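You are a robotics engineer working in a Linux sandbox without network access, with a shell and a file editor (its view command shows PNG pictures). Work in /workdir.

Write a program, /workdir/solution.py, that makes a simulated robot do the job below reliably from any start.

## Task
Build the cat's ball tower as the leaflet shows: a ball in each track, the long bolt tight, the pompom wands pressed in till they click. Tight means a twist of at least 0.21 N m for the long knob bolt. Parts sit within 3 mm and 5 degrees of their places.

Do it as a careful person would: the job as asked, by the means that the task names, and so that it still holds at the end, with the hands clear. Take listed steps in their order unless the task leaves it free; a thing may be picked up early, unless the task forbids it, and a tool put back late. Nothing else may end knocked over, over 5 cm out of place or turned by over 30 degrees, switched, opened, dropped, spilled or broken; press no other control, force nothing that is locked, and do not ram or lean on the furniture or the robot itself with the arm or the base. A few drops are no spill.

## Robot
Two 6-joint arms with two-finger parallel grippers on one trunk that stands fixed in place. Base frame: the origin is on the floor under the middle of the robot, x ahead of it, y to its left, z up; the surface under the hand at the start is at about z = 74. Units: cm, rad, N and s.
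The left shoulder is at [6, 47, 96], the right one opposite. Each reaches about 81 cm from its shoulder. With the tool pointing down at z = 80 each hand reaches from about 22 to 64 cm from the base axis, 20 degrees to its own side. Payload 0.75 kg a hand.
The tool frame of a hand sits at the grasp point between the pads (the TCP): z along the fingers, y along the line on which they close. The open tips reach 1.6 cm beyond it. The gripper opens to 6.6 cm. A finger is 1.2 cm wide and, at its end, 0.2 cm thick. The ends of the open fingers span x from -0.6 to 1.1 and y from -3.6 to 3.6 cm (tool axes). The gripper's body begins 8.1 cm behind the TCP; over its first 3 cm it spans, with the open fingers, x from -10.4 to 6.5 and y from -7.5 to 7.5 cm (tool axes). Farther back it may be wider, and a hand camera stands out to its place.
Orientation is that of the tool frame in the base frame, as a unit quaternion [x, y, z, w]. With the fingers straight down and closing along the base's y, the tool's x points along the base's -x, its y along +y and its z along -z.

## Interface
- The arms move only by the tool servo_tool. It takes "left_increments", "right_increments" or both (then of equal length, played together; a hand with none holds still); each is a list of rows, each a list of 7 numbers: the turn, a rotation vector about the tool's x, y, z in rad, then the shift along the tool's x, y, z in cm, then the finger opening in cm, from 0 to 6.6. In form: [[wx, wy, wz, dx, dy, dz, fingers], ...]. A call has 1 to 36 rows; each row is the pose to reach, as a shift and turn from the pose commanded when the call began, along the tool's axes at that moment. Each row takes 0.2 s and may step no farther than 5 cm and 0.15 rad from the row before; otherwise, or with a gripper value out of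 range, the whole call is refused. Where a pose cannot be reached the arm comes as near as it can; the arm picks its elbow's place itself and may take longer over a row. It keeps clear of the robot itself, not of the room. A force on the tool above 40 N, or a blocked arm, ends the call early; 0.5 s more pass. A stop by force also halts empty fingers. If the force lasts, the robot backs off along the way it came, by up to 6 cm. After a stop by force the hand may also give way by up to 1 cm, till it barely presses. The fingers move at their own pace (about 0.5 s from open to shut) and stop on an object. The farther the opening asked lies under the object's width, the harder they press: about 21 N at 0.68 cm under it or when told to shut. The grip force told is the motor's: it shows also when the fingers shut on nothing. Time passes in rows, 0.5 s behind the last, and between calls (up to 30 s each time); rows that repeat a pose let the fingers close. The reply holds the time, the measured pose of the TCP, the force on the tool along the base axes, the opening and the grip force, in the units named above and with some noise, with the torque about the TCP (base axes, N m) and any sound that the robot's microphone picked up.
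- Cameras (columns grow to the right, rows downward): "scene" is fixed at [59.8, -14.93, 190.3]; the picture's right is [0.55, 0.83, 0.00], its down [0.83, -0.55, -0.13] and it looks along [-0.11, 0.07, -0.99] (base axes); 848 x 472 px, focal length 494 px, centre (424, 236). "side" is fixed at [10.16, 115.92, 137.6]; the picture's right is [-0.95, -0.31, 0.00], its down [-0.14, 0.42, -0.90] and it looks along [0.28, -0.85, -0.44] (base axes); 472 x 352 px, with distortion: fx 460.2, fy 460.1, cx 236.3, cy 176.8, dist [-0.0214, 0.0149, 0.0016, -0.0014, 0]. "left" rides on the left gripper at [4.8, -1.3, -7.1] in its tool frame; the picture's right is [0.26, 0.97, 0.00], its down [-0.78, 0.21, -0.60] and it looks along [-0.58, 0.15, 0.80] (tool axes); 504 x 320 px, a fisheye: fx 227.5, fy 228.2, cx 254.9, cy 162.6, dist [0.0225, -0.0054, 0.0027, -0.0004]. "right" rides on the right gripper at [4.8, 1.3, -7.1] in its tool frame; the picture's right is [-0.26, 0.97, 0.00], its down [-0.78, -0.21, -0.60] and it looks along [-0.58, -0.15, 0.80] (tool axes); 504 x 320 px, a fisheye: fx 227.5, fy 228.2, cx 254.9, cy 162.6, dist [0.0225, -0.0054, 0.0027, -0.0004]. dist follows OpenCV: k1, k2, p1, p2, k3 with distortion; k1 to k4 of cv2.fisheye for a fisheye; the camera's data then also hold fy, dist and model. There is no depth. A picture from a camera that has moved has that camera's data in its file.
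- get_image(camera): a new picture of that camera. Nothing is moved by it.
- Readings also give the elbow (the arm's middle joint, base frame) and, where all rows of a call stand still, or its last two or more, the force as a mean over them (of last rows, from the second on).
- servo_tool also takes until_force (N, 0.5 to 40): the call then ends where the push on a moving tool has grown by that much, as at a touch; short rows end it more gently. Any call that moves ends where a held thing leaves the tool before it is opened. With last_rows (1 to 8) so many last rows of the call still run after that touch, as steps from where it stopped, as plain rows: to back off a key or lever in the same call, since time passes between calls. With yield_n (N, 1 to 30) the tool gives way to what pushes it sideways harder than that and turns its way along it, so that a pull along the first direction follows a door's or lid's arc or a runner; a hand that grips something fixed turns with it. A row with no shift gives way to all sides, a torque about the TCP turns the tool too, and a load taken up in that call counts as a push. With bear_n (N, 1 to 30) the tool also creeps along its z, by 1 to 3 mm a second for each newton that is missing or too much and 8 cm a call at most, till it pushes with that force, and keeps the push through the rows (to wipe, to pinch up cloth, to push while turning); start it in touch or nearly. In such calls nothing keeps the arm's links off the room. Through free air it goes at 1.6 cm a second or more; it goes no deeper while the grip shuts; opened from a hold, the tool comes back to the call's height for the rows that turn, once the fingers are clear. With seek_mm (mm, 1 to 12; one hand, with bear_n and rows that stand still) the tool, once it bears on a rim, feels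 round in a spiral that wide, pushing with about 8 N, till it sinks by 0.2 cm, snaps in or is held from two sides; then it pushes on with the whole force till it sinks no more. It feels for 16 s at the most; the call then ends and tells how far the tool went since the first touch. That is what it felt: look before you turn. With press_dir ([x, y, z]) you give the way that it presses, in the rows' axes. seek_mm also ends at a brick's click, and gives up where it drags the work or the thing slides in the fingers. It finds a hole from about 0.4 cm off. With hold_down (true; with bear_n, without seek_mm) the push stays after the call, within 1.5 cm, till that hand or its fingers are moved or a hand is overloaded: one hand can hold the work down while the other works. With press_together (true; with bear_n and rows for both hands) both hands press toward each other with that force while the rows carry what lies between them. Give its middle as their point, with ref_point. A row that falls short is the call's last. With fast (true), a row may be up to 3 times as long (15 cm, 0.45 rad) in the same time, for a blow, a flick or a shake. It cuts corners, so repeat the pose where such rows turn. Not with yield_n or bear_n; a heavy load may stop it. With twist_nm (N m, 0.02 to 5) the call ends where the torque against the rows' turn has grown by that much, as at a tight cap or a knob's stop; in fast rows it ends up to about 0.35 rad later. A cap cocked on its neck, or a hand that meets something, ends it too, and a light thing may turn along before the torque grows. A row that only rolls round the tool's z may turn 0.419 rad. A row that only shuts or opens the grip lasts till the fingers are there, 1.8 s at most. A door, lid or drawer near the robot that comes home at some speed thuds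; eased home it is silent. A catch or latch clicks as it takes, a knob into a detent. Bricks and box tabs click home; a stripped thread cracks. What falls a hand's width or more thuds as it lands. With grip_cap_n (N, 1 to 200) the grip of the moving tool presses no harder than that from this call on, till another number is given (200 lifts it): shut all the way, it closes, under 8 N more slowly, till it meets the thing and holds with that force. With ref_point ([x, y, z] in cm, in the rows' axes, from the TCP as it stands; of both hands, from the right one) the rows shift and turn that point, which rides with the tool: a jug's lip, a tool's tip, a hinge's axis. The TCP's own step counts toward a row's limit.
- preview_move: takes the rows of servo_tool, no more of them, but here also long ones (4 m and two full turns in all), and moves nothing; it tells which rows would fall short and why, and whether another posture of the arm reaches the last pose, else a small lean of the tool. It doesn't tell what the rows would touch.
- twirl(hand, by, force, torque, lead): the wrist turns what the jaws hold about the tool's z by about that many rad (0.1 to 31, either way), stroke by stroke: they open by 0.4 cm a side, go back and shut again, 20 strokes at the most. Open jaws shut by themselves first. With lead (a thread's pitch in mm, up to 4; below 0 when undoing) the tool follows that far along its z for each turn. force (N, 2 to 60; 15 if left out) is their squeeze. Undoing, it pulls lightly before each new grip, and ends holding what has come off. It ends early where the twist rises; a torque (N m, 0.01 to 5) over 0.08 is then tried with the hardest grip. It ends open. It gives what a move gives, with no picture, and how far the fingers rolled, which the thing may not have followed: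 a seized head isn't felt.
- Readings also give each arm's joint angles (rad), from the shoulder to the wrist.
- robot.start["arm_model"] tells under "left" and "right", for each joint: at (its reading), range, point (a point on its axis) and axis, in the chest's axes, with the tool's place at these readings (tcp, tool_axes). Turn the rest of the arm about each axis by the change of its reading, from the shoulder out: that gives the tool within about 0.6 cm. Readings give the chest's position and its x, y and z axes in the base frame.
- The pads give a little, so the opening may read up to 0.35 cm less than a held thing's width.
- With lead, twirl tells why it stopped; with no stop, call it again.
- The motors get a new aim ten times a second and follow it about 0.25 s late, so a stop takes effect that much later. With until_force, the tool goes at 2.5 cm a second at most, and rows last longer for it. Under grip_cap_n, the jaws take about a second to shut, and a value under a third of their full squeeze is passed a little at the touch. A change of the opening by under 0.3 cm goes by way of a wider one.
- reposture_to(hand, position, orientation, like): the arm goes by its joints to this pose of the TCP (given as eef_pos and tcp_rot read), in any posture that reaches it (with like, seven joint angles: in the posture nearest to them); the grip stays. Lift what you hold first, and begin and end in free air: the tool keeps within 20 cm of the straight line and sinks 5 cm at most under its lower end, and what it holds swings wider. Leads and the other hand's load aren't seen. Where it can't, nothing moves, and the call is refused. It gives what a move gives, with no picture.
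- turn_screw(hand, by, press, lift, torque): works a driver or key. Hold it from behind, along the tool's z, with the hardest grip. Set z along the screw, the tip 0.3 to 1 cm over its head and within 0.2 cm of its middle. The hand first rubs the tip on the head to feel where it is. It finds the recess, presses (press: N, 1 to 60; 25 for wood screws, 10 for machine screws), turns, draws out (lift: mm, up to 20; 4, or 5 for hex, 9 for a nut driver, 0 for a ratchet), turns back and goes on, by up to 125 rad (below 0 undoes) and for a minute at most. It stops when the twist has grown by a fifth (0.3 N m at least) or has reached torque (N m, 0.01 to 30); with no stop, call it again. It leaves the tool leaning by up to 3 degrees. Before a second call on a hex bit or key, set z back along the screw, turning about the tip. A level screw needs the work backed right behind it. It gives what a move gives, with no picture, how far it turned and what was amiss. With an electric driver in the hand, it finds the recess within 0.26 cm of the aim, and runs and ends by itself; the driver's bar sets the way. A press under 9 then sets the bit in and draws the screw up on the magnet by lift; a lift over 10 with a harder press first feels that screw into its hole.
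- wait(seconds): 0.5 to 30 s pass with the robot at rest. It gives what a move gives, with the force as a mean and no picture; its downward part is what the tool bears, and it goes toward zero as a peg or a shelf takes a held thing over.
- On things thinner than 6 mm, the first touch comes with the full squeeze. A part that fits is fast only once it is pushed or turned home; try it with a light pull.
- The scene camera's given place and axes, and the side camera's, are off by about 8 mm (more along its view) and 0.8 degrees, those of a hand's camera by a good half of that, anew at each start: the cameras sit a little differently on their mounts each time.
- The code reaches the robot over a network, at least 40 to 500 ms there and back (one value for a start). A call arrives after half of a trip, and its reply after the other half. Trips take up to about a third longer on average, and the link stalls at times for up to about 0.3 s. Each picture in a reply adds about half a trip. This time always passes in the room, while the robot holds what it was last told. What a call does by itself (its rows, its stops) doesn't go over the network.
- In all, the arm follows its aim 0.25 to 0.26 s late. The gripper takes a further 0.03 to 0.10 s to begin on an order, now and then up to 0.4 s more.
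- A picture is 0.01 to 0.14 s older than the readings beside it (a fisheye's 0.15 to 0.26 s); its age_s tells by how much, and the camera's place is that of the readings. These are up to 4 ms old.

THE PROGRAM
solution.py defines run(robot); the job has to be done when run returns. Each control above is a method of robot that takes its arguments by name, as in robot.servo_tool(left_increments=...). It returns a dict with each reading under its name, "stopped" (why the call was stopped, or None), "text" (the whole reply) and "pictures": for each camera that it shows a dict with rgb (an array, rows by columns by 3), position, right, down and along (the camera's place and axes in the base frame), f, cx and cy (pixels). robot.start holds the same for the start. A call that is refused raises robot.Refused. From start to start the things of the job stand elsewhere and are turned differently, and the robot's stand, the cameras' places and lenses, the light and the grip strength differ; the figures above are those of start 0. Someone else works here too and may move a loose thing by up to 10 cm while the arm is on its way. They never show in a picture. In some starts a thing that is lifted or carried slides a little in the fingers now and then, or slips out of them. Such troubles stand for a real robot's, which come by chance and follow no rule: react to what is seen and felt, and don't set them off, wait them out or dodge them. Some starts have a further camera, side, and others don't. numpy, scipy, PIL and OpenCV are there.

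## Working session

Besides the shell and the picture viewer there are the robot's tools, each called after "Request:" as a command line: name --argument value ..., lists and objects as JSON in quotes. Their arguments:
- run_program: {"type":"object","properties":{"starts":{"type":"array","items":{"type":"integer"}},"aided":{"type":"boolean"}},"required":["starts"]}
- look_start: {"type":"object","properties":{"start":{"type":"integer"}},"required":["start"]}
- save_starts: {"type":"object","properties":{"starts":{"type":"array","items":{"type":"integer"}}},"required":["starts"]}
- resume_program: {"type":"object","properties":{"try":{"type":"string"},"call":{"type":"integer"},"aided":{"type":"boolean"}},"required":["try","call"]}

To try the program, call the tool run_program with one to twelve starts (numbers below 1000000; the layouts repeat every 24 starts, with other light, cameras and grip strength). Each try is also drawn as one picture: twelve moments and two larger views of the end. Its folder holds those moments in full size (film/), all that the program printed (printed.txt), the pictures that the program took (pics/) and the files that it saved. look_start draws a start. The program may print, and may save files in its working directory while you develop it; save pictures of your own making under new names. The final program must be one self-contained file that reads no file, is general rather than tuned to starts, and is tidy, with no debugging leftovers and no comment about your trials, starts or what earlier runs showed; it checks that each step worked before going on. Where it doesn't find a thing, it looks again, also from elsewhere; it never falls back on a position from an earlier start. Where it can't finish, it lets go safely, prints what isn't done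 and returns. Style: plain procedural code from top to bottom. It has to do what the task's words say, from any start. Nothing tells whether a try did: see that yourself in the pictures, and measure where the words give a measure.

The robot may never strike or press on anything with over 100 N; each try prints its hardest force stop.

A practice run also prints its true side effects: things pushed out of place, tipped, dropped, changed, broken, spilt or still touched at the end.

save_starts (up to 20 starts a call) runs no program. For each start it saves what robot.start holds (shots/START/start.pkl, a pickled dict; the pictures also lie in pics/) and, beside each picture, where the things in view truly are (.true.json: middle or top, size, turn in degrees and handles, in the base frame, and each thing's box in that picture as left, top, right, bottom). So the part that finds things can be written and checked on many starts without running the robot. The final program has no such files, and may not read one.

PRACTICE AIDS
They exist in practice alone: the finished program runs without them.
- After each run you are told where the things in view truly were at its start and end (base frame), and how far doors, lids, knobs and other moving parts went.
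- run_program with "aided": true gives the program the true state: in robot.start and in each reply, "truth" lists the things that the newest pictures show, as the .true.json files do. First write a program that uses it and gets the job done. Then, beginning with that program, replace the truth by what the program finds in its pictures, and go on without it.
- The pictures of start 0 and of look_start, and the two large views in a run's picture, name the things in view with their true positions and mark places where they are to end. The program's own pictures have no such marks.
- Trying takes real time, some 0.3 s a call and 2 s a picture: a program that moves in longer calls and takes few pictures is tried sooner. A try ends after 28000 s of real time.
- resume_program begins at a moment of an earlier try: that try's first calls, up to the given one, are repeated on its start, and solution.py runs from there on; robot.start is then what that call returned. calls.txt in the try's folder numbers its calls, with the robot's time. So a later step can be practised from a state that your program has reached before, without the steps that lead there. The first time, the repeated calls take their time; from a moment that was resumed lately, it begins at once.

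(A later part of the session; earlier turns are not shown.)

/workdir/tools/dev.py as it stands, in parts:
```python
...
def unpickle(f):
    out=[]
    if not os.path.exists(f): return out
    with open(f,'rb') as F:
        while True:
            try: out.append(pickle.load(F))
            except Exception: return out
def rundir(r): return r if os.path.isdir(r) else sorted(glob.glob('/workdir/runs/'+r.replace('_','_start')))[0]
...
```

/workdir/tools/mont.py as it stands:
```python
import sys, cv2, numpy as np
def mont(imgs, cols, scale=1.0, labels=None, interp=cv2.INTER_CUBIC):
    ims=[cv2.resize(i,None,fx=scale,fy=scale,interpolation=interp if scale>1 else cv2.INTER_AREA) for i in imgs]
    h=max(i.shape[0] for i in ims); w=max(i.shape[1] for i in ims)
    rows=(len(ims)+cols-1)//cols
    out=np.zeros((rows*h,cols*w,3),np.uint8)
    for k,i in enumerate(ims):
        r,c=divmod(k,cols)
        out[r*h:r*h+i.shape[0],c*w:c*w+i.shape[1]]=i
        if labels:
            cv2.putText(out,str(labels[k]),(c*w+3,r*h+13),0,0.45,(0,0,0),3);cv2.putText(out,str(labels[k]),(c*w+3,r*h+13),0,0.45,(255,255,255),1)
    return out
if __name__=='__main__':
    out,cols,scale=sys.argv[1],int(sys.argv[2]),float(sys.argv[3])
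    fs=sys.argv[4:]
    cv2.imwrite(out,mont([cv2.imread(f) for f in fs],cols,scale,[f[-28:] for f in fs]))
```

```bash
cd /workdir && cat src/f_map.py src/y_dev.py
```

```text
# ---------------------------------------------------------------- the map of the table

CONVINCING = {"base": 0.5, "wide": 0.45, "narrow": 0.6, "roof": 0.6, "ball": 0.68, "wand": 0.68, "bolt": 0.55, "post": 0.72}


def part_model(kind):
    return lambda eye: outline(kind, eye, range(3))


def tower_outline(eye):
    """The edges in sight of all that is built, in the base's frame."""
    built = [thing for thing in things("built") if thing["kind"] != "ball"]
    discs = [thing for thing in built if thing["kind"] in DISCS]
    edges = []
    for thing in built:
        kind, place = thing["kind"], thing["place"]
        if kind == "bolt" or kind == "post" and place[2, 3] < discs[-1]["place"][2, 3]:
            continue
        own = outline(kind, apply(inverse(place), eye), range(3))
        for points, tangents, outward, name, reach in own[:1] if kind in DISCS and thing is not discs[-1] else own:
            edge = apply(place, points), tangents @ place[:3, :3].T, outward @ place[:3, :3].T, name, reach
            edges.append((edge, thing))
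    points = np.vstack([edge[0] for edge, _ in edges])
    hidden = np.zeros(len(points), bool)
    for thing in built:
        foreign = np.concatenate([np.full(len(edge[0]), owner is not thing) for edge, owner in edges])
        inward = inverse(thing["place"])
        for radius, bottom, top in SHAPES[thing["kind"]]:
            hidden |= foreign & pierces(apply(inward, eye), apply(inward, points), (radius + 0.08, bottom, top), 1.0)
    parts = np.split(hidden, np.cumsum([len(edge[0]) for edge, _ in edges])[:-1])
    return [only(edge, ~part) for (edge, _), part in zip(edges, parts)]


def move_tower(T):
    WORLD["tower"] = pose([*T[:2, 3], TABLE - SHAPES["base"][0][1]], rot_z(bearing(T[:3, 0])))
    for thing in things("built"):
        thing["T"] = WORLD["tower"] @ thing["place"]


def add_to_tower(kind, place):
    WORLD["things"].append({"kind": kind, "state": "built", "place": place, "T": WORLD["tower"] @ place})


def shift_map(shift):
    """A close look corrects the whole map, and in part the scene camera's place."""
    shift = np.array([*shift[:2], 0.0])
    WORLD["shift"] = np.clip(WORLD["shift"] + 0.5 * shift, -3.5, 3.5)
    WORLD["tower"] = shifted(WORLD["tower"], shift)
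    for thing in WORLD["things"]:
        thing["T"] = shifted(thing["T"], shift)


def turn_tower(cam, T):
    """Turns the tower's pose about its axis onto the holes and pegs in the picture."""
    def model(eye):
        return [edge for edge in tower_outline(eye) if edge[3] in ("dark", "white", "pink")]

    turns = [T @ pose(R=rot_z(angle * DEG)) for angle in range(-60, 61, 4)]
    scores = np.ravel([match(cam, turned, model, np.zeros((1, 3)), 0.25) + np.zeros(1) for turned in turns])
    return turns[scores.argmax()] if scores.max() > scores[15] + 0.15 else T


def see_tower(hand, cam, before=(), still=False):
    """Finds the tower in a hand's picture, near where that hand saw it last, and sets the hand level by it.

    Before it stand parts (kind, pose, margin in pixels). For a hand that has kept still, the tower can only have slid.
    """
    arm, view = ARMS[hand], dict(cam, free=cam["free"].copy())
    for part in before:
        cover_part(view, *part)
    guess = arm["tower"]
    spread = [0.3, 0.3, 0.002, 1e-4, 1e-4, DEG] if still else [2, 2, 2, DEG, DEG, 4 * DEG]
    T, quality = fit(view, guess, tower_outline, spread)
    if quality < 0.7:
        rough = search(view, guess, tower_outline, 3.5, 0.5, (0.0,) if still else (-0.8, 0.0, 0.8))
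        T, quality = best_of((T, quality), fit(view, rough, tower_outline, spread, reaches=(14, 10, 6, 4, 2)))
    if not still:
        T, quality = best_of((T, quality), fit(view, turn_tower(view, T), tower_outline, spread, reaches=(5, 3, 2)))
    keep_fit(cam, "tower", T, quality, guess)  # dev
    if quality < 0.4:
        raise Trouble("the tower is not where it was")
    if not still or length(step_to(guess, T) * [1, 1, 0, 0, 0, 3]) > 0.12:
        arm["tower"] = level_hand(hand, cam, T)


def scene_view(robot, name="scene"):
    cam = camera(listen(robot.get_image(camera=name))["pictures"][name])
    if name == "scene":
        cam["T"] = shifted(cam["T"], WORLD["shift"])
    for hand in HANDS:
        cover_arm(cam, hand, 1.0)
    keep_look(cam, name)  # dev
    return cam


def top_disc():
    return [thing for thing in things("built") if thing["kind"] in DISCS][-1]


def before_disc(cam, point, among):
    eye = cam["T"][:3, 3]
    return any(pierces(apply(inverse(disc["T"]), eye), apply(inverse(disc["T"]), [point]), SHAPES[disc["kind"]][0])[0]
               for disc in among if disc["kind"] in DISCS)


def over_tower(cam, point):
    return before_disc(cam, point, things("built"))


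def has_pompom(cam, T):
    """Tells a wand's foot from a post."""
    return sample(cue(cam, "pink"), project(cam, apply(T, np.outer([-1, 1], POMPOM_HEIGHT * UP)))).max() > 0.7


def loose_in(cam, kind, area):
    """Loose things of a kind in a picture, on the table or left on top of the tower, the likeliest first."""
    top = top_disc()
    found = [pair for pair in spot(cam, kind, area) if not over_tower(cam, pair[1][:3, 3])]
    if kind != "ball":
        reach = 4 if kind in DISCS else SHAPES[top["kind"]][0][0]
        ground = top["T"][2, 3] + (3.5 if kind in DISCS else -GROOVE / 2)
        found += [pair for pair in spot(cam, kind, around(top["T"][:3, 3], reach), ground) if over_tower(cam, pair[1][:3, 3])]
    found = [{"kind": kind, "state": "loose", "T": T, "score": score - 0.25 * (kind == "post" and has_pompom(cam, T))}
             for score, T in found]
    return sorted(found, key=lambda thing: 0.08 * failures_at(thing) - thing["score"])


def failures_at(thing):
    return sum(kind == thing["kind"] and length((place - thing["T"][:3, 3])[:2]) < 2 for kind, place in WORLD["failures"])


def holders_in(cam, area):
    """The bolt's tall holder in the scene camera's picture or, till it is known, all bores that may be its top."""
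    top = BOARD - SHAPES["tube"][0][1]
    if "tube pixel" in WORLD:
        return [{"kind": "tube", "state": "fixed", "T": pose(at_height(cam, WORLD["tube pixel"], top))}]
    near = things("loose", "bolt") + things("loose", "wand") + things("loose", "narrow")
    found = []
    for point, depth in sorted(spot_bores(cam, area, top), key=lambda bore: -bore[1]):
        gaps = [distance_to(thing["kind"], thing["T"], np.array([[*point[:2], BOARD + 1, 0]])) for thing in near]
        if depth > 0.22 and 0.3 < min(gaps, default=0) < 12 and not before_disc(cam, point, WORLD["things"]):
            found.append({"kind": "tube", "state": "doubtful", "T": pose(point)})
    return found


def survey(robot):
    """With both arms out of the way, maps the tower and all loose parts anew."""
    for hand in empty_first():
        park(robot, hand)
    cam = scene_view(robot)
    for span, step in ((2.5, 0.4), (14, 0.7)):
        rough = search(cam, WORLD["tower"], tower_outline, span, step)
        T, quality = fit(cam, rough, tower_outline, [2, 2, 0.3, 0.01, 0.01, 0.1], reaches=(4, 3, 2))
        if quality > 0.6:
            move_tower(T)
            break
    keep_fit(cam, "tower", T, quality)  # dev
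    WORLD["things"] = things("built") + things("fixed", "mast")
    WORLD["view"] = cam
    middle = WORLD["middle"] + WORLD["shift"]
    WORLD["area"] = area = np.array([middle[0] - 26, middle[0] + 19, middle[1] - 64, middle[1] + 58])
    foot = spot_leaflet(cam, middle)
    if foot is not None:
        WORLD["things"].append({"kind": "leaflet", "state": "fixed", "T": pose(foot, rot_y(-75 * DEG)) @ pose([8, 0, 0])})
    for thing in things("built"):
        if thing["kind"] not in DISCS + ("ball",):
            cover_part(cam, thing["kind"], thing["T"], 1)
    for kind, count in COUNTS.items():
        wanted = count - len(things("built", kind))
        for thing in loose_in(cam, kind, area)[:wanted] if wanted else []:
            if thing["score"] > CONVINCING[kind]:
                WORLD["things"].append(thing)
                keep_fit(cam, kind, thing["T"], thing["score"], quiet=True)  # dev
                if kind not in DISCS:
                    cover_part(cam, kind, thing["T"], 0)
    WORLD["things"] += holders_in(cam, area)
    note("survey", {k: [int(100 * t["score"]) for t in things("loose", k)] for k in COUNTS}, len(things("doubtful")))  # dev


def look_down(robot, hand, point, distance, lean=5):
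    """A picture of a place from above, or None where this hand cannot take one."""
    toward = bearing(point - ARMS[hand]["shoulder"])
    ways = np.array([(turn, each, more) for turn in (0, -30, 30) for each in (5, 15, 25, 35, 45) for more in (0, 6, 12, 18)])
    tools = np.array([drawn_back(pinching(point, aim(toward + turn * DEG, each * DEG)), distance + more)
                      for turn, each, more in ways])
    cost = effort(hand, tools, 6.6) + ((ways[:, 1] - lean) / 30) ** 2 + ways[:, 2] / 3
    if not np.isfinite(cost.min()):
        return None
    park(robot, other(hand))
    ARMS[hand].update(opening=6.6, tower=WORLD["tower"])
    travel(robot, hand, tools[cost.argmin()])
    return look(robot, hand)


def nearest_hand(point):
    return min(HANDS, key=lambda hand: length(point - ARMS[hand]["shoulder"]))


def other_views(robot, area):
    """Pictures of the table from elsewhere: the side camera's if there is one, then the hands' all over it."""
    if "side" in robot.start["pictures"]:
        yield scene_view(robot, "side"), area
    for y in np.arange(area[2] + 14, area[3] - 8, 18):
        for x in (area[0] + 9, area[1] - 17):
            point = np.array([x, y, GROUND])
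            cam = look_down(robot, nearest_hand(point), point, 20)
            if cam is not None:
                yield cam, np.clip(around(point, 18), area[[0, 0, 2, 2]], area[[1, 1, 3, 3]])


def hunt(robot, kind):
    """Looks from elsewhere for a part that the scene camera does not show clearly."""
    for thing in loose_in(WORLD["view"], kind, WORLD["area"])[:1]:
        if thing["score"] > 0.45 and not failures_at(thing):
            WORLD["things"].append(thing)
            return
    for cam, area in other_views(robot, WORLD["area"]):
        for thing in things("built") + things("loose"):
            if thing["kind"] not in DISCS:
                cover_part(cam, thing["kind"], thing["T"], 8)
        for thing in loose_in(cam, kind, area)[:1]:
            if thing["score"] > CONVINCING[kind] - 0.1 and failures_at(thing) < 2:
                WORLD["things"].append(thing)
                return
    raise Trouble(f"no {kind} is to be seen")


def find_holder(robot):
    """Tells the bolt's tall holder, which the hands must keep clear of, from the low ones that look alike from above."""
    shifts, model = grid(2.5, 0.1), part_model("tube")
    for thing in sorted(things("doubtful")[:6], key=lambda bore: -bore["T"][0, 3]):
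        point = thing["T"][:3, 3]
        cam = look_down(robot, nearest_hand(point), point, 9, 20)
        if cam is not None:
            rough = shifted(thing["T"], shifts[agreement(cam, thing["T"], model, shifts).argmax()])
            T, quality = fit(cam, rough, model, [1, 1, 0.5, DEG, DEG, 0.1], reaches=(4, 3, 2))
            keep_fit(cam, "tube", T, quality, thing["T"])  # dev
            if quality > 0.55:
                WORLD["tube pixel"] = project(WORLD["view"], point)
                return


def find_base(robot):
    """Starts the map with the base, which each hand then measures from close by."""
    for hand in HANDS:
        park(robot, hand)
    area = np.array([25.0, 80.0, -60.0, 50.0])
    score, T = spot(scene_view(robot), "base", area, TABLE)[0]
    views = other_views(robot, area)
    while score < CONVINCING["base"]:
        cam, part = next(views, (None, None))
        if cam is None:
            raise Trouble("no base is to be seen")
        score, T = spot(cam, "base", part, TABLE)[0]
    WORLD.update(things=[], middle=T[:3, 3] - WORLD["shift"])
    move_tower(T)
    add_to_tower("base", np.eye(4))
    survey(robot)
    near = nearest_hand(T[:3, 3])
    for hand in (other(near), near):
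        cam = look_down(robot, hand, WORLD["tower"][:3, 3] - 8 * (hand != near) * unit(T[:3, 3] - ARMS[hand]["shoulder"]), 11)
        T, quality = fit_disc(cam, WORLD["tower"], "base", 6) if cam else (None, 0)
        keep_fit(cam, "base", T, quality, WORLD["tower"])  # dev
        if quality > 0.5:
            T = level_hand(hand, cam, T)
        elif hand == near:
            raise Trouble("the base's holes are not to be seen")
    shift_map(T[:3, 3] - WORLD["tower"][:3, 3])
    move_tower(T)


import pickle, time, traceback, sys
np.set_printoptions(precision=2, suppress=True, linewidth=220)
DEV = {"n": 0, "t": 0.0, "calls": 0, "troubles": [], "patience": 5}


def note(*a):
    with open("log.txt", "a") as f:
        print("[%d %.0fs]" % (DEV["calls"], DEV["t"]), *[round(float(x), 2) if isinstance(x, (float, np.floating)) else x for x in a], file=f)


def keep_look(cam, hand):
    DEV["n"] += 1
    cam["n"], cam["T0"] = DEV["n"], cam["T"]
    d = {k: v for k, v in cam.items() if k not in ("rgb", "free", "cues")}
    d.update(hand=hand, png=cv2.imencode(".png", DEV["raw"][..., ::-1])[1], call=DEV["calls"])
    if hand in ARMS:
        d.update(tool=ARMS[hand]["tool"], gap=ARMS[hand]["gap"])
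    with open("looks.pkl", "ab") as f:
        pickle.dump(d, f)
    note("look", DEV["n"], hand)


def keep_fit(cam, kind, T, quality, prior=None, quiet=False):
    with open("fits.pkl", "ab") as f:
        back = cam["T0"] @ inverse(cam["T"])
        pickle.dump((cam.get("n"), kind, back @ T, quality, None if prior is None else back @ prior, [(t["kind"], t["place"]) for t in things("built")] if kind == "tower" else None), f)
    if not quiet: note("  fit", kind, "q", quality, T[:3, 3], "axis", T[:3, 2], "" if prior is None else step_to(prior, T) * [1, 1, 1, 57, 57, 57])


def keep_state(tag, *extra):
    with open("states.pkl", "ab") as f:
        pickle.dump((DEV["calls"], DEV["t"], tag, {h: dict(a, eye={k: v for k, v in a["eye"].items() if k not in ("rgb", "cues")}) for h, a in ARMS.items()}, {k: v for k, v in globals().get("WORLD", {}).items() if k != "view"}, extra), f)
    note("STATE", tag)


class Spy:
    def __init__(self, robot):
        self.r = robot
        self.start = robot.start
        self.Refused = robot.Refused
        self.truth = robot.start.get("truth")

    def __getattr__(self, name):
        def call(**k):
            r = getattr(self.r, name)(**k)
            DEV["calls"] += 1
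            DEV["t"] = r.get("time_s", DEV["t"])
            if r.get("truth"):
                self.truth = DEV["truth"] = r["truth"]
            if name == "get_image":
                DEV["raw"] = np.asarray(r["pictures"][k["camera"]]["rgb"])
            else:
                with open("moves.pkl", "ab") as f:
                    pickle.dump((DEV["calls"], name, k, {h: ARMS[h].get("command") for h in HANDS}, {a: b for a, b in r.items() if a not in ("pictures", "text")}), f)
            plain = ("eef_pos", "tcp_rot", "contact_force", "wrist_torque", "finger_gap", "grasp_force", "joint angles", "elbow", "mean force", "z of")
            extra = {a: b for a, b in r.items() if b is not None and not a.endswith(plain) and not a.startswith(("chest", "stopped in", "stops so")) and a not in ("text", "truth", "pictures", "time_s", "taken")}
            if extra:
                note("  !!", name, extra)
            return r
        return call


def true_things(name):
    return [t for t in DEV["truth"] if name in t["name"]]


def note_part(hand, tag="part"):
    X = part_now(hand)
    kind = ARMS[hand]["load"]["kind"]
    extra = ""
    if DEV.get("truth") and tag == "part" and kind in DISCS:
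        name = {"wide": "wide", "narrow": "narrow", "roof": "roof"}[kind]
        a, b = true_things(name), true_things("base")
        if a and b:
            R = WORLD["tower"][:3, :3]
            extra = ("TRUE", R.T @ (np.array(a[0]["centre"]) - b[0]["centre"]), "yaw", wrap(a[0]["yaw"] - b[0]["yaw"], 120), "tilt", a[0]["tilt"], "base", b[0]["centre"])
    note("  ", tag, kind, "foot", apply(X, SHAPES[kind][0][1] * UP), "axis", X[:2, 2] * 57.3, "yaw", wrap(bearing(X[:3, 0]) / DEG, 120), "F", ARMS[hand]["force"], *extra)
```

```bash
cd /workdir && for s in 56 52 49; do echo == $s; grep "stroke " runs/015_start$s/log.txt | cut -c1-190 | tail -n +16 | head -40; done
```

```text
== 56
[825 1410s] stroke 15 70.0 h 0.15 tower [ 52.65 -11.05] -2.67 idle [0.14] False [] 0.0 [-90.0, -92.0]
[831 1422s] stroke 16 70.0 h 0.1 tower [ 52.68 -11.05] -2.64 idle [0.04] False [] 0.0 [-90.0, -92.0]
[837 1435s] stroke 17 70.0 h 0.22 tower [ 52.67 -11.04] -2.74 idle [0.08] False [] 0.0 [-90.0, -92.0]
[843 1448s] stroke 18 70.0 h 0.22 tower [ 52.65 -11.07] -2.75 idle [0.05] False [] 0.0 [-90.0, -92.0]
[850 1461s] stroke 19 70.0 h 0.1 tower [ 52.67 -11.07] -2.72 idle [0.05] False [] 0.0 [-90.0, -93.0]
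[856 1474s] stroke 20 70.0 h 0.15 tower [ 52.67 -11.06] -3.01 idle [0.13] False [] 0.0 [-90.0, -94.0]
[862 1483s] stroke 21 8.9 h 0.1 tower [ 52.66 -11.05] -4.4 idle [0.13] True [] 0.0 [-90.0, -94.0]
[863 1485s] stroke 21 13.9 h 0.1 tower [ 52.66 -11.05] -4.4 idle [0.13] True [0.1] 0.03 [-90.0, -94.0]
[864 1487s] stroke 21 18.9 h 0.1 tower [ 52.66 -11.05] -4.4 idle [0.13] True [0.09] 0.06 [-90.0, -95.0]
[865 1488s] stroke 21 23.9 h 0.1 tower [ 52.66 -11.05] -4.4 idle [0.13] True [0.15] 0.12 [-90.0, -95.0]
[866 1490s] stroke 21 28.9 h 0.1 tower [ 52.66 -11.05] -4.4 idle [0.13] True [0.15] 0.13 [-90.0, -95.0]
[867 1492s] stroke 21 33.9 h 0.1 tower [ 52.66 -11.05] -4.4 idle [0.13] True [0.16] 0.15 [-90.0, -95.0]
[868 1494s] stroke 21 38.9 h 0.1 tower [ 52.66 -11.05] -4.4 idle [0.13] True [0.11] 0.15 [-90.0, -95.0]
[869 1495s] stroke 21 43.9 h 0.1 tower [ 52.66 -11.05] -4.4 idle [0.13] True [0.08] 0.15 [-90.0, -96.0]
[870 1497s] stroke 21 48.9 h 0.1 tower [ 52.66 -11.05] -4.4 idle [0.13] True [0.15] 0.15 [-90.0, -96.0]
[871 1499s] stroke 21 53.9 h 0.1 tower [ 52.66 -11.05] -4.4 idle [0.13] True [0.31] 0.18 [-90.0, -96.0]
[872 1500s] stroke 21 58.9 h 0.1 tower [ 52.66 -11.05] -4.4 idle [0.13] True [0.14] 0.2 [-90.0, -96.0]
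[873 1502s] stroke 21 63.9 h 0.1 tower [ 52.66 -11.05] -4.4 idle [0.13] True [0.15] 0.2 [-90.0, -97.0]
[874 1504s] stroke 21 68.9 h 0.1 tower [ 52.66 -11.05] -4.4 idle [0.13] True [0.19] 0.2 [-90.0, -97.0]
[881 1514s] stroke 22 5.0 h 0.15 tower [ 52.68 -11.08] -6.87 idle [0.13] True [0.23] 0.2 [-90.0, -97.0]
[882 1515s] stroke 22 10.0 h 0.15 tower [ 52.68 -11.08] -6.87 idle [0.13] True [0.18] 0.2 [-90.0, -97.0]
[883 1517s] stroke 22 15.0 h 0.15 tower [ 52.68 -11.08] -6.87 idle [0.13] True [0.23] 0.21 [-90.0, -97.0]
[884 1519s] stroke 22 20.0 h 0.15 tower [ 52.68 -11.08] -6.87 idle [0.13] True [0.3] 0.23 [-90.0, -98.0]
[885 1520s] stroke 22 25.0 h 0.15 tower [ 52.68 -11.08] -6.87 idle [0.13] True [0.27] 0.27 [-90.0, -98.0]
[886 1522s] stroke 22 30.0 h 0.15 tower [ 52.68 -11.08] -6.87 idle [0.13] True [0.25] 0.27 [-90.0, -98.0]
[887 1524s] stroke 22 35.0 h 0.15 tower [ 52.68 -11.08] -6.87 idle [0.13] True [0.33] 0.29 [-90.0, -98.0]
[888 1526s] stroke 22 40.0 h 0.15 tower [ 52.68 -11.08] -6.87 idle [0.13] True [0.3] 0.3 [-90.0, -98.0]
[889 1528s] stroke 22 45.0 h 0.15 tower [ 52.68 -11.08] -6.87 idle [0.13] True [0.27] 0.3 [-90.0, -98.0]
== 52
[939 1452s] stroke 11 90.0 h 0.2 tower [ 46.61 -26.65] 8.69 idle [-0.02] False [] 0.0 [-88.0, -87.0]
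[945 1464s] stroke 12 90.0 h 0.28 tower [ 46.59 -26.65] 8.71 idle [0.08] False [] 0.0 [-88.0, -87.0]
[951 1478s] stroke 13 90.0 h 0.28 tower [ 46.61 -26.65] 8.63 idle [0.05] False [] 0.0 [-88.0, -87.0]
[957 1491s] stroke 14 90.0 h 0.28 tower [ 46.61 -26.64] 8.72 idle [-0.02] False [] 0.0 [-88.0, -87.0]
[963 1505s] stroke 15 90.0 h 0.12 tower [ 46.61 -26.65] 8.7 idle [0.09] False [] 0.0 [-88.0, -88.0]
[969 1515s] stroke 16 14.98 h 0.2 tower [ 46.63 -26.66] 7.51 idle [0.09] True [] 0.0 [-88.0, -88.0]
[970 1516s] stroke 16 19.98 h 0.2 tower [ 46.63 -26.66] 7.51 idle [0.09] True [0.11] 0.04 [-88.0, -89.0]
[971 1518s] stroke 16 24.98 h 0.2 tower [ 46.63 -26.66] 7.51 idle [0.09] True [0.13] 0.08 [-88.0, -89.0]
[972 1520s] stroke 16 29.98 h 0.2 tower [ 46.63 -26.66] 7.51 idle [0.09] True [0.17] 0.14 [-88.0, -89.0]
[973 1521s] stroke 16 34.98 h 0.2 tower [ 46.63 -26.66] 7.51 idle [0.09] True [0.11] 0.14 [-88.0, -89.0]
[974 1523s] stroke 16 39.98 h 0.2 tower [ 46.63 -26.66] 7.51 idle [0.09] True [0.2] 0.16 [-88.0, -89.0]
[975 1525s] stroke 16 44.98 h 0.2 tower [ 46.63 -26.66] 7.51 idle [0.09] True [0.15] 0.16 [-88.0, -90.0]
[976 1526s] stroke 16 49.98 h 0.2 tower [ 46.63 -26.66] 7.51 idle [0.09] True [0.17] 0.18 [-88.0, -90.0]
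[977 1528s] stroke 16 54.98 h 0.2 tower [ 46.63 -26.66] 7.51 idle [0.09] True [0.26] 0.2 [-88.0, -90.0]
[978 1530s] stroke 16 59.98 h 0.2 tower [ 46.63 -26.66] 7.51 idle [0.09] True [0.21] 0.22 [-88.0, -90.0]
[979 1532s] stroke 16 64.98 h 0.2 tower [ 46.63 -26.66] 7.51 idle [0.09] True [0.18] 0.22 [-88.0, -90.0]
[980 1533s] stroke 16 69.98 h 0.2 tower [ 46.63 -26.66] 7.51 idle [0.09] True [0.33] 0.24 [-88.0, -91.0]
[981 1535s] stroke 16 74.98 h 0.2 tower [ 46.63 -26.66] 7.51 idle [0.09] True [0.25] 0.26 [-88.0, -91.0]
[982 1537s] stroke 16 79.98 h 0.2 tower [ 46.63 -26.66] 7.51 idle [0.09] True [0.28] 0.29 [-88.0, -91.0]
[983 1538s] stroke 16 84.98 h 0.2 tower [ 46.63 -26.66] 7.51 idle [0.09] True [0.37] 0.3 [-88.0, -91.0]
== 49
[731 1154s] stroke 12 20.0 h -0.1 tower [52.59 -1.37] -4.88 idle [-0.04] True [0.13] 0.13 [-90.0, 27.0]
[732 1156s] stroke 12 25.0 h -0.1 tower [52.59 -1.37] -4.88 idle [-0.04] True [0.16] 0.17 [-90.0, 27.0]
[733 1157s] stroke 12 30.0 h -0.1 tower [52.59 -1.37] -4.88 idle [-0.04] True [0.13] 0.17 [-90.0, 27.0]
[734 1159s] stroke 12 35.0 h -0.1 tower [52.59 -1.37] -4.88 idle [-0.04] True [0.05] 0.17 [-90.0, 27.0]
[735 1160s] stroke 12 40.0 h -0.1 tower [52.59 -1.37] -4.88 idle [-0.04] True [0.21] 0.17 [-90.0, 27.0]
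[736 1162s] stroke 12 45.0 h -0.1 tower [52.59 -1.37] -4.88 idle [-0.04] True [0.15] 0.17 [-90.0, 27.0]
[737 1163s] stroke 12 50.0 h -0.1 tower [52.59 -1.37] -4.88 idle [-0.04] True [0.05] 0.17 [-90.0, 27.0]
[738 1165s] stroke 12 55.0 h -0.1 tower [52.59 -1.37] -4.88 idle [-0.04] True [0.08] 0.17 [-90.0, 27.0]
[739 1166s] stroke 12 60.0 h -0.1 tower [52.59 -1.37] -4.88 idle [-0.04] True [0.07] 0.17 [-90.0, 27.0]
[740 1168s] stroke 12 65.0 h -0.1 tower [52.59 -1.37] -4.88 idle [-0.04] True [0.03] 0.17 [-90.0, 27.0]
[741 1169s] stroke 12 70.0 h -0.1 tower [52.59 -1.37] -4.88 idle [-0.04] True [0.06] 0.17 [-90.0, 27.0]
[747 1177s] stroke 13 5.0 h -0.1 tower [52.53 -1.37] -5.03 idle [-0.04] True [0.03] 0.17 [-90.0, 27.0]
[748 1179s] stroke 13 10.0 h -0.1 tower [52.53 -1.37] -5.03 idle [-0.04] True [0.08] 0.17 [-90.0, 27.0]
[749 1180s] stroke 13 15.0 h -0.1 tower [52.53 -1.37] -5.03 idle [-0.04] True [0.24] 0.17 [-90.0, 27.0]
[750 1181s] stroke 13 20.0 h -0.1 tower [52.53 -1.37] -5.03 idle [-0.04] True [0.14] 0.17 [-90.0, 27.0]
[751 1183s] stroke 13 25.0 h -0.1 tower [52.53 -1.37] -5.03 idle [-0.04] True [0.19] 0.19 [-90.0, 27.0]
[752 1184s] stroke 13 30.0 h -0.1 tower [52.53 -1.37] -5.03 idle [-0.04] True [0.12] 0.19 [-90.0, 27.0]
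[753 1186s] stroke 13 35.0 h -0.1 tower [52.53 -1.37] -5.03 idle [-0.04] True [0.06] 0.19 [-90.0, 27.0]
[754 1188s] stroke 13 40.0 h -0.1 tower [52.53 -1.37] -5.03 idle [-0.04] True [0.12] 0.19 [-90.0, 27.0]
[755 1189s] stroke 13 45.0 h -0.1 tower [52.53 -1.37] -5.03 idle [-0.04] True [0.1] 0.19 [-90.0, 27.0]
[770 1214s] stroke 0 70.0 h -0.1 tower [52.5  -1.43] -4.98 idle [-0.21] False [] 0.0 [-90.0, 27.0]
[776 1226s] stroke 1 70.0 h -0.1 tower [52.51 -1.42] -4.96 idle [-0.21] False [] 0.0 [-90.0, 27.0]
[782 1238s] stroke 2 70.0 h -0.1 tower [52.52 -1.36] -4.93 idle [-0.15] False [] 0.0 [-90.0, 27.0]
[788 1250s] stroke 3 70.0 h -0.1 tower [52.53 -1.45] -4.57 idle [-0.12] False [] 0.0 [-90.0, 27.0]
[794 1261s] stroke 4 70.0 h -0.1 tower [52.5  -1.43] -5.0 idle [-0.23] False [] 0.0 [-90.0, 27.0]
[800 1274s] stroke 5 70.0 h -0.1 tower [52.54 -1.41] -5.54 idle [-0.18] False [] 0.0 [-90.0, 27.0]
[806 1287s] stroke 6 70.0 h -0.1 tower [52.5  -1.47] -4.49 idle [-0.22] False [] 0.0 [-90.0, 26.0]
[812 1300s] stroke 7 70.0 h -0.1 tower [52.57 -1.44] -5.19 idle [-0.01] True [] 0.0 [-90.0, 26.0]
[818 1308s] stroke 8 5.0 h -0.1 tower [52.53 -1.42] -5.93 idle [-0.01] True [0.24] 0.08 [-90.0, 26.0]
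[819 1309s] stroke 8 10.0 h -0.1 tower [52.53 -1.42] -5.93 idle [-0.01] True [0.34] 0.19 [-90.0, 26.0]
[820 1311s] stroke 8 15.0 h -0.1 tower [52.53 -1.42] -5.93 idle [-0.01] True [0.31] 0.3 [-90.0, 25.0]
[821 1312s] stroke 8 20.0 h -0.1 tower [52.53 -1.42] -5.93 idle [-0.01] True [0.41] 0.35 [-90.0, 25.0]
```

```bash
cd /workdir && ls runs/015_start56 && cat runs/015_start56/printed.txt | head -20; cat tools/dev.py | head -70; cat tools/tr.sh
```

```text
calls.txt
film
film.png
fits.pkl
log.txt
looks.pkl
moves.pkl
pics
printed.txt
solution.py
states.pkl
The tower is built.
19 2
import sys; sys.path.insert(0,'/workdir/tools')
import pickle,glob,os,json,time
for f in sorted(glob.glob('/workdir/src/[a-w]_*.py')): exec(compile(open(f).read(),f,'exec'))
from mont import mont
np.set_printoptions(precision=2,suppress=True,linewidth=200)
def draw(cam,items,s=1.0,mask=True,text=None):
    im=np.clip(cam['rgb'][...,::-1],0,255).astype(np.uint8).copy()
    if mask:
        e=cv2.morphologyEx((cam['free']>.5).astype(np.uint8),cv2.MORPH_GRADIENT,np.ones((2,2),np.uint8))>0; im[e]=(255,80,0)
    im=cv2.resize(im,None,fx=s,fy=s,interpolation=cv2.INTER_CUBIC)
    for T,model in items:
        for e in edges_for(cam,T,model):
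            for u in project(cam,apply(T,e[0])):
                if np.abs(u).max()<3000: cv2.circle(im,tuple(np.round((u+.5)*s-.5).astype(int)),int(s>1.9),(255,0,255) if e[3] in('white','teal','bright') else (0,255,0),-1)
    if text: cv2.putText(im,text,(3,im.shape[0]-6),0,.45,(255,255,255),1)
    return im
def unpickle(f):
    out=[]
    if not os.path.exists(f): return out
    with open(f,'rb') as F:
        while True:
            try: out.append(pickle.load(F))
            except Exception: return out
def rundir(r): return r if os.path.isdir(r) else sorted(glob.glob('/workdir/runs/'+r.replace('_','_start')))[0]
def recam(d):
    raw=cv2.imdecode(d['png'],1);cam=dict(d,raw=raw,rgb=cv2.GaussianBlur(raw[...,::-1].astype(np.float32),(0,0),.6),cues={})
    cam['free']=np.ones(raw.shape[:2],np.float32)
    if 'tool' in d: cover_fingers(cam,d['tool'],d['gap'])
    return cam
def looks(r): return {d['n']:d for d in unpickle(rundir(r)+'/looks.pkl')}
ARMS['left']['shoulder']=np.array([6.01,46.99,96.01]);ARMS['right']['shoulder']=np.array([6.01,-47.01,96.01])
def note(*a,**k): pass
keep_fit=keep_look=note_part=note
def set_built(b):
    WORLD['things']=[];WORLD['tower']=np.eye(4)
    for k,p in b: add_to_tower(k,p)
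def frames(r):
    """per look: (n, look dict, list of fits, log text after it)"""
    import re
    L=looks(r);F=unpickle(rundir(r)+'/fits.pkl');parts=re.split(r'\] look (\d+) ',open(rundir(r)+'/log.txt').read());txt=dict(zip(map(int,parts[1::2]),parts[2::2]))
    return [(n,L[n],[f[1:] for f in F if f[0]==n],txt.get(n,'')) for n in L]
def load_state(r,tag=None):
    S=unpickle(rundir(r)+'/states.pkl');s=S[0] if tag is None else [s for s in S if s[2]==tag][0]
    for h in HANDS: ARMS[h].update(s[3][h])
    WORLD.update(s[4]);WORLD['things']=[t for t in WORLD['things'] if t['kind'] in SHAPES];return s
for d in "$@"; do echo "== $d $(grep STATE $d/log.txt | tail -2 | paste -sd' ')"; grep -h "TROUBLE\|Error\|set down" $d/log.txt | cut -c1-120; done
```

View /workdir/runs/015_start56/film.png

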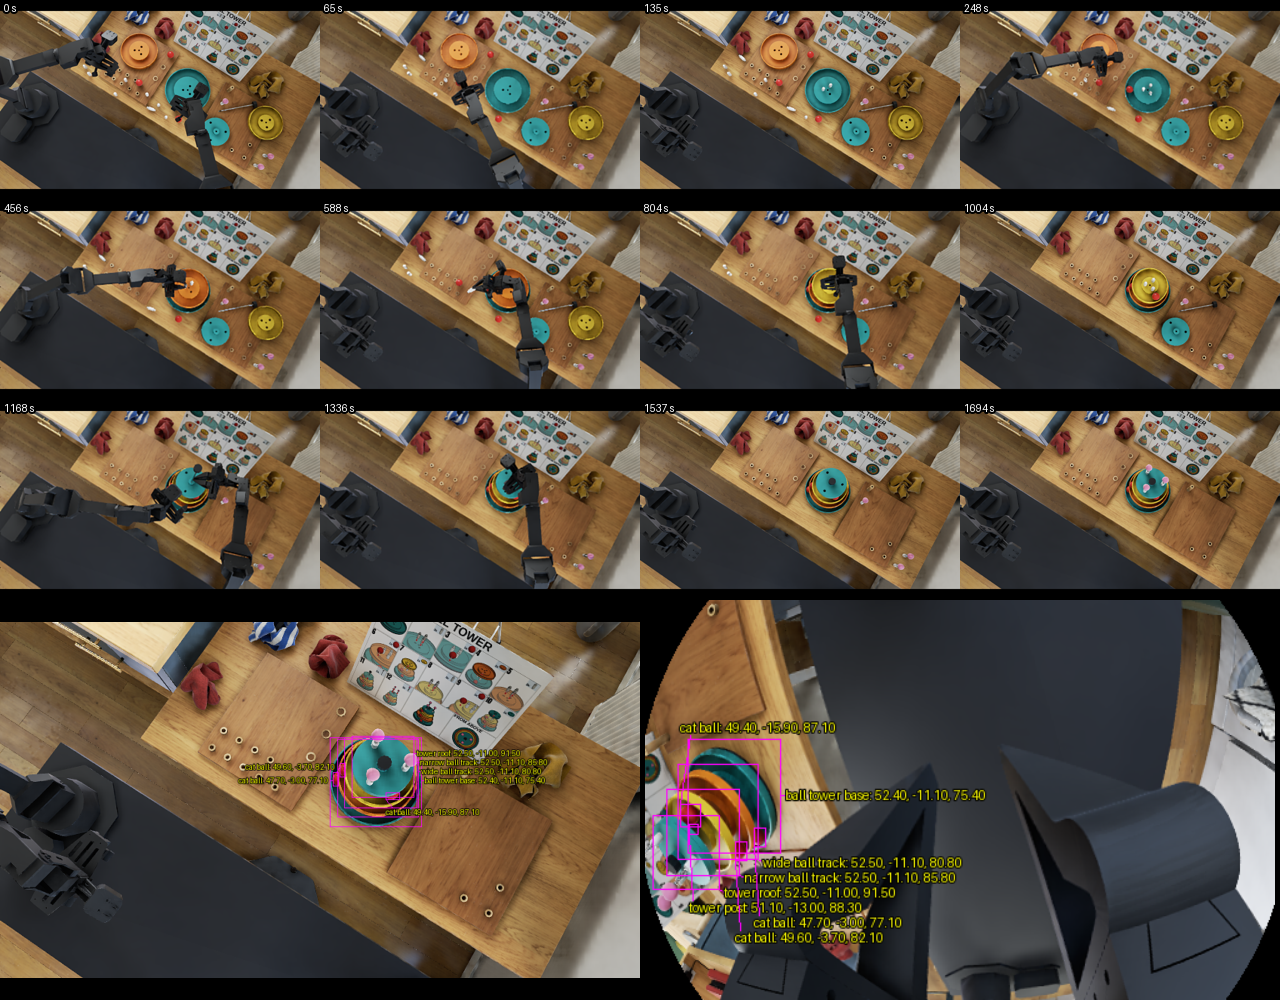

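```bash
cd /workdir && cat > tools/t.py <<'E'
from dev import *
for r in ['015_56','015_52','015_49','015_66','015_53','015_57']:
    M=unpickle(rundir(r)+'/moves.pkl')
    print(r,len(M), sum('truth' in m[4] and bool(m[4]['truth']) for m in M))
    S=unpickle(rundir(r)+'/states.pkl')
    marks={s[0]:s[2] for s in S}
    last={}
    for m in M:
        for t in m[4].get('truth') or []:
            last[t['name']]=t
        for c in (m[0],m[0]+1):
          if c in marks and marks[c] in (5,10,15,'tighten',16,'end'):
            print('  ',marks.pop(c),[(n[:14],t['yaw'],t['tilt']) for n,t in last.items() if any(k in n for k in('base','wide','narrow','roof'))])
print(last)
E
python3 tools/t.py | cut -c1-2500
```

```text
015_56 739 739
   5 [('ball tower bas', -90.0, 0), ('wide ball trac', 149.0, 0), ('narrow ball tr', 6.0, 0), ('tower roof', -90.0, 0)]
   10 [('ball tower bas', -90.0, 0), ('wide ball trac', 149.0, 0), ('narrow ball tr', 29.0, 0), ('tower roof', -90.0, 0)]
   15 [('ball tower bas', -90.0, 0), ('wide ball trac', 149.0, 0), ('narrow ball tr', 28.0, 0), ('tower roof', -93.0, 0)]
   tighten [('ball tower bas', -90.0, 0), ('wide ball trac', 149.0, 0), ('narrow ball tr', 28.0, 0), ('tower roof', -92.0, 0)]
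   16 [('ball tower bas', -90.0, 0), ('wide ball trac', 147.0, 0), ('narrow ball tr', 24.0, 0), ('tower roof', -98.0, 0)]
   end [('ball tower bas', -90.0, 0), ('wide ball trac', 148.0, 0), ('narrow ball tr', 25.0, 0), ('tower roof', -97.0, 0)]
015_52 805 805
   5 [('ball tower bas', -88.0, 0), ('wide ball trac', -87.0, 0), ('narrow ball tr', -90.0, 0), ('tower roof', -90.0, 0)]
   10 [('ball tower bas', -88.0, 0), ('wide ball trac', -87.0, 0), ('narrow ball tr', 34.0, 0), ('tower roof', -90.0, 0)]
   15 [('ball tower bas', -88.0, 0), ('wide ball trac', -87.0, 0), ('narrow ball tr', 33.0, 0), ('tower roof', -88.0, 0)]
   tighten [('ball tower bas', -88.0, 0), ('wide ball trac', -87.0, 0), ('narrow ball tr', 33.0, 0), ('tower roof', -87.0, 0)]
   16 [('ball tower bas', -88.0, 0), ('wide ball trac', -89.0, 0), ('narrow ball tr', 30.0, 0), ('tower roof', -91.0, 0)]
   end [('ball tower bas', -88.0, 0), ('wide ball trac', -89.0, 0), ('narrow ball tr', 30.0, 0), ('tower roof', -90.0, 0)]
015_49 879 879
   5 [('ball tower bas', -90.0, 0), ('wide ball trac', -89.0, 0), ('narrow ball tr', -94.0, 0), ('tower roof', -94.0, 0)]
   10 [('ball tower bas', -90.0, 0), ('wide ball trac', -90.0, 0), ('narrow ball tr', -90.0, 0), ('tower roof', -94.0, 0)]
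   15 [('ball tower bas', -90.0, 0), ('wide ball trac', -90.0, 0), ('narrow ball tr', -89.0, 0), ('tower roof', 30.0, 0)]
   tighten [('ball tower bas', -90.0, 0), ('wide ball trac', -90.0, 0), ('narrow ball tr', -89.0, 0), ('tower roof', 31.0, 0)]
   16 [('ball tower bas', -90.0, 0), ('wide ball trac', -91.0, 0), ('narrow ball tr', -93.0, 0), ('tower roof', 25.0, 0)]
   end [('ball tower bas', -90.0, 0), ('wide ball trac', -90.0, 0), ('narrow ball tr', -92.0, 0), ('tower roof', 26.0, 0)]
015_66 685 685
   5 [('ball tower bas', -90.0, 0), ('wide ball trac', -90.0, 0), ('narrow ball tr', -90.0, 0), ('tower roof', 83.0, 0)]
   10 [('ball tower bas', -90.0, 0), ('wide ball trac', -90.0, 0), ('narrow ball tr', -89.0, 0), ('tower roof', 82.0, 0)]
   15 [('ball tower bas', -90.0, 0), ('wide ball trac', -90.0, 0), ('narrow ball tr', -90.0, 0), ('tower roof', 150.0, 0)]
   tighten [('ball tower bas', -90.0, 0), ('wide ball trac', -90.0, 0), ('narrow ball tr', -90.0, 0), ('tower roof', 150.0, 0)]
   16 [('ball tower bas', -91.0, 0), ('wide ball trac', -92.0, 0), ('narrow ball tr', -93.0, 0), ('tower roof', 144.0, 0)]
   end [('ball tower bas', -91.0, 0), ('wide ball trac', -92.0, 0), ('narrow ball tr', -93.0, 0), ('tower roof', 145.0, 0)]
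015_53 744 744
   5 [('ball tower bas', 88.0, 0), ('wide ball trac', -153.0, 0), ('narrow ball tr', -102.0, 0), ('tower roof', -90.0, 0)]
   10 [('ball tower bas', 89.0, 0), ('wide ball trac', -152.0, 0), ('narrow ball tr', -151.0, 0), ('tower roof', -90.0, 0)]
   15 [('ball tower bas', 89.0, 0), ('wide ball trac', -151.0, 0), ('narrow ball tr', -152.0, 0), ('tower roof', -151.0, 0)]
   tighten [('ball tower bas', 89.0, 0), ('wide ball trac', -151.0, 0), ('narrow ball tr', -152.0, 0), ('tower roof', -151.0, 0)]
   16 [('ball tower bas', 87.0, 0), ('wide ball trac', -154.0, 0), ('narrow ball tr', -154.0, 0), ('tower roof', -154.0, 0)]
   end [('ball tower bas', 87.0, 0), ('wide ball trac', -153.0, 0), ('narrow ball tr', -154.0, 0), ('tower roof', -155.0, 0)]
015_57 778 778
   5 [('ball tower bas', -89.0, 0), ('wide ball trac', -90.0, 0), ('narrow ball tr', -90.0, 0), ('tower roof', -90.0, 0)]
   10 [('ball tower bas', -89.0, 0), ('wide ball trac', -91.0, 0), ('narrow ball tr', -92.0, 0), ('tower roof', -90.0, 0)]
   15 [('ball tower bas', -89.0, 0), ('wide ball trac', -91.0, 0), ('narrow ball tr', -92.0, 0), ('tower roof', -92.0, 0)]
   tighten [('ball tower bas', -89.0, 0), ('wide ball trac', -91.0, 0), ('narrow ball tr', -91.0, 0), ('tower roof', -91.0, 0)]
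   16 [('ball tower bas', -89.0, 0), ('wide ball trac', -91.0, 0), ('narrow ball tr', -92.0, 0), ('tower roof', -92.0, 0)]
   end [('ball tower bas', -89.0, 0), ('wide ball trac', -91.0, 0), ('narrow ball tr', -92.0, 0), ('tower roof', -92.0, 0), ('tower roof boa', -112.0, 0)]
{'ball tower base': {'name': 'ball tower base', 'centre': [52.2, -21.3, 75.4], 'size': [23.6, 23.6, 2.8], 'yaw': -89.0, 'tilt': 0, 'foot_top_z': [74.0, 76.8]}, 'wide ball track': {'name': 'wide ball track', 'centre': [52.2, -21.4, 80.8], 'size': [20.0, 20.0, 2.0], 'yaw': -91.0, 'tilt': 0, 'foot_top_z': [79.8, 81.8]}, 'narrow ball track': {'name': 'narrow ball track', 'centre': [52.1, -21.4, 85.8], 'size': [17.2, 17.2, 2.0], 'yaw': -92.0, 'tilt': 0, 'foot_top_z': [84.8, 86.8]}, 'tower roof': {'name': 'tower roof', 'centre': [52.1, -21.3, 91.6], 'size': [14.0, 14.0, 3.6], 'yaw': -92.0, 'tilt': 0, 'foot_top_z': [89.8, 93.4]}, 'tower post': {'name': 'tower post', 'centre': [51.0, -19.3, 88.3], 'size': [1.6, 1.6, 4.8], 'yaw': -124.0, 'tilt': 180, 'foot_top_z': [85.9, 90.7]}, 'cat ball': {'name': 'cat ball', 'centre': [48.3, -28.0, 82.1], 'size': [3.6, 3.6, 3.6], 'yaw': 29.0, 'tilt': 1, 'foot_top_z': [80.2, 83.9]}, 'long knob bolt': {'name': 'long knob bolt', 'centre': [52.2, -21.3, 85.2], 'size': [3.2, 3.2, 19.5], 'yaw': 137.0, 'tilt': 0, 'foot_top_z': [75.5, 95.0]}, 'pompom wand': {'name': 'pompom wand', 'centre': [54.7, -17.1, 95.9], 'size': [2.8, 2.8, 9.7], 'yaw': -105.0, 'tilt': 0, 'foot_top_z': [91.1, 100.8]}, 'striped cloth': {'name': 'striped cloth', 'centre': [79.1, 24.8, 76.2], 'corners': [[69.3, 29.9, 75.1], [74.1, 17.6, 74.9], [84.5, 15.9, 75.2], [83.3, 34.4, 75.1]], 'top_z': 82.1, 'own_corners': [[70.3, 25.7, 74.1], [72.1, 30.6, 74.1], [73.9, 31.8, 74.1], [87.1, 21.0, 75.3]], 'lies_open': 0.22},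 'red sock': {'name': 'red sock', 'centre': [76.1, 8.0, 75.9], 'corners': [[71.5, 11.4, 76.5], [71.7, 3.4, 74.2], [80.9, 4.6, 75.8], [81.1, 11.7, 75.1]], 'top_z': 80.6, 'own_corners': [[80.5, 12.0, 74.5], [74.4, 4.6, 74.2], [77.4, 2.5, 74.2], [71.7, 3.4, 74.2]], 'lies_open': 0.36, 'neck': [76.0, 12.0, 76.5]}, 'tower post board': {'name': 'tower post board', 'centre': [50.5, 8.8, 74.9], 'size': [30.0, 34.0, 1.8], 'yaw': -90.0, 'tilt': 0, 'foot_top_z': [74.0, 75.8]}, 'batter jug': {'name': 'batter jug', 'centre': [83.0, 49.0, 94.0], 'size': [13.5, 9.2, 12.0], 'yaw': 180.0, 'tilt': 0, 'foot_top_z': [88.0, 100.0], 'handles': [[76.7, 49.0, 95.6]]}, 'tower roof board': {'name': 'tower roof board', 'centre': [40.6, -63.0, 77.9], 'size': [30.0, 34.0, 7.9], 'yaw': -112.0, 'tilt': 0, 'foot_top_z': [74.0, 81.9]}, 'serviette': {'name': 'serviette', 'centre': [76.3, -53.9, 76.0], 'corners': [[69.2, -57.5, 75.1], [83.7, -63.5, 74.1], [86.2, -55.5, 75.6], [72.6, -46.1, 74.3
```

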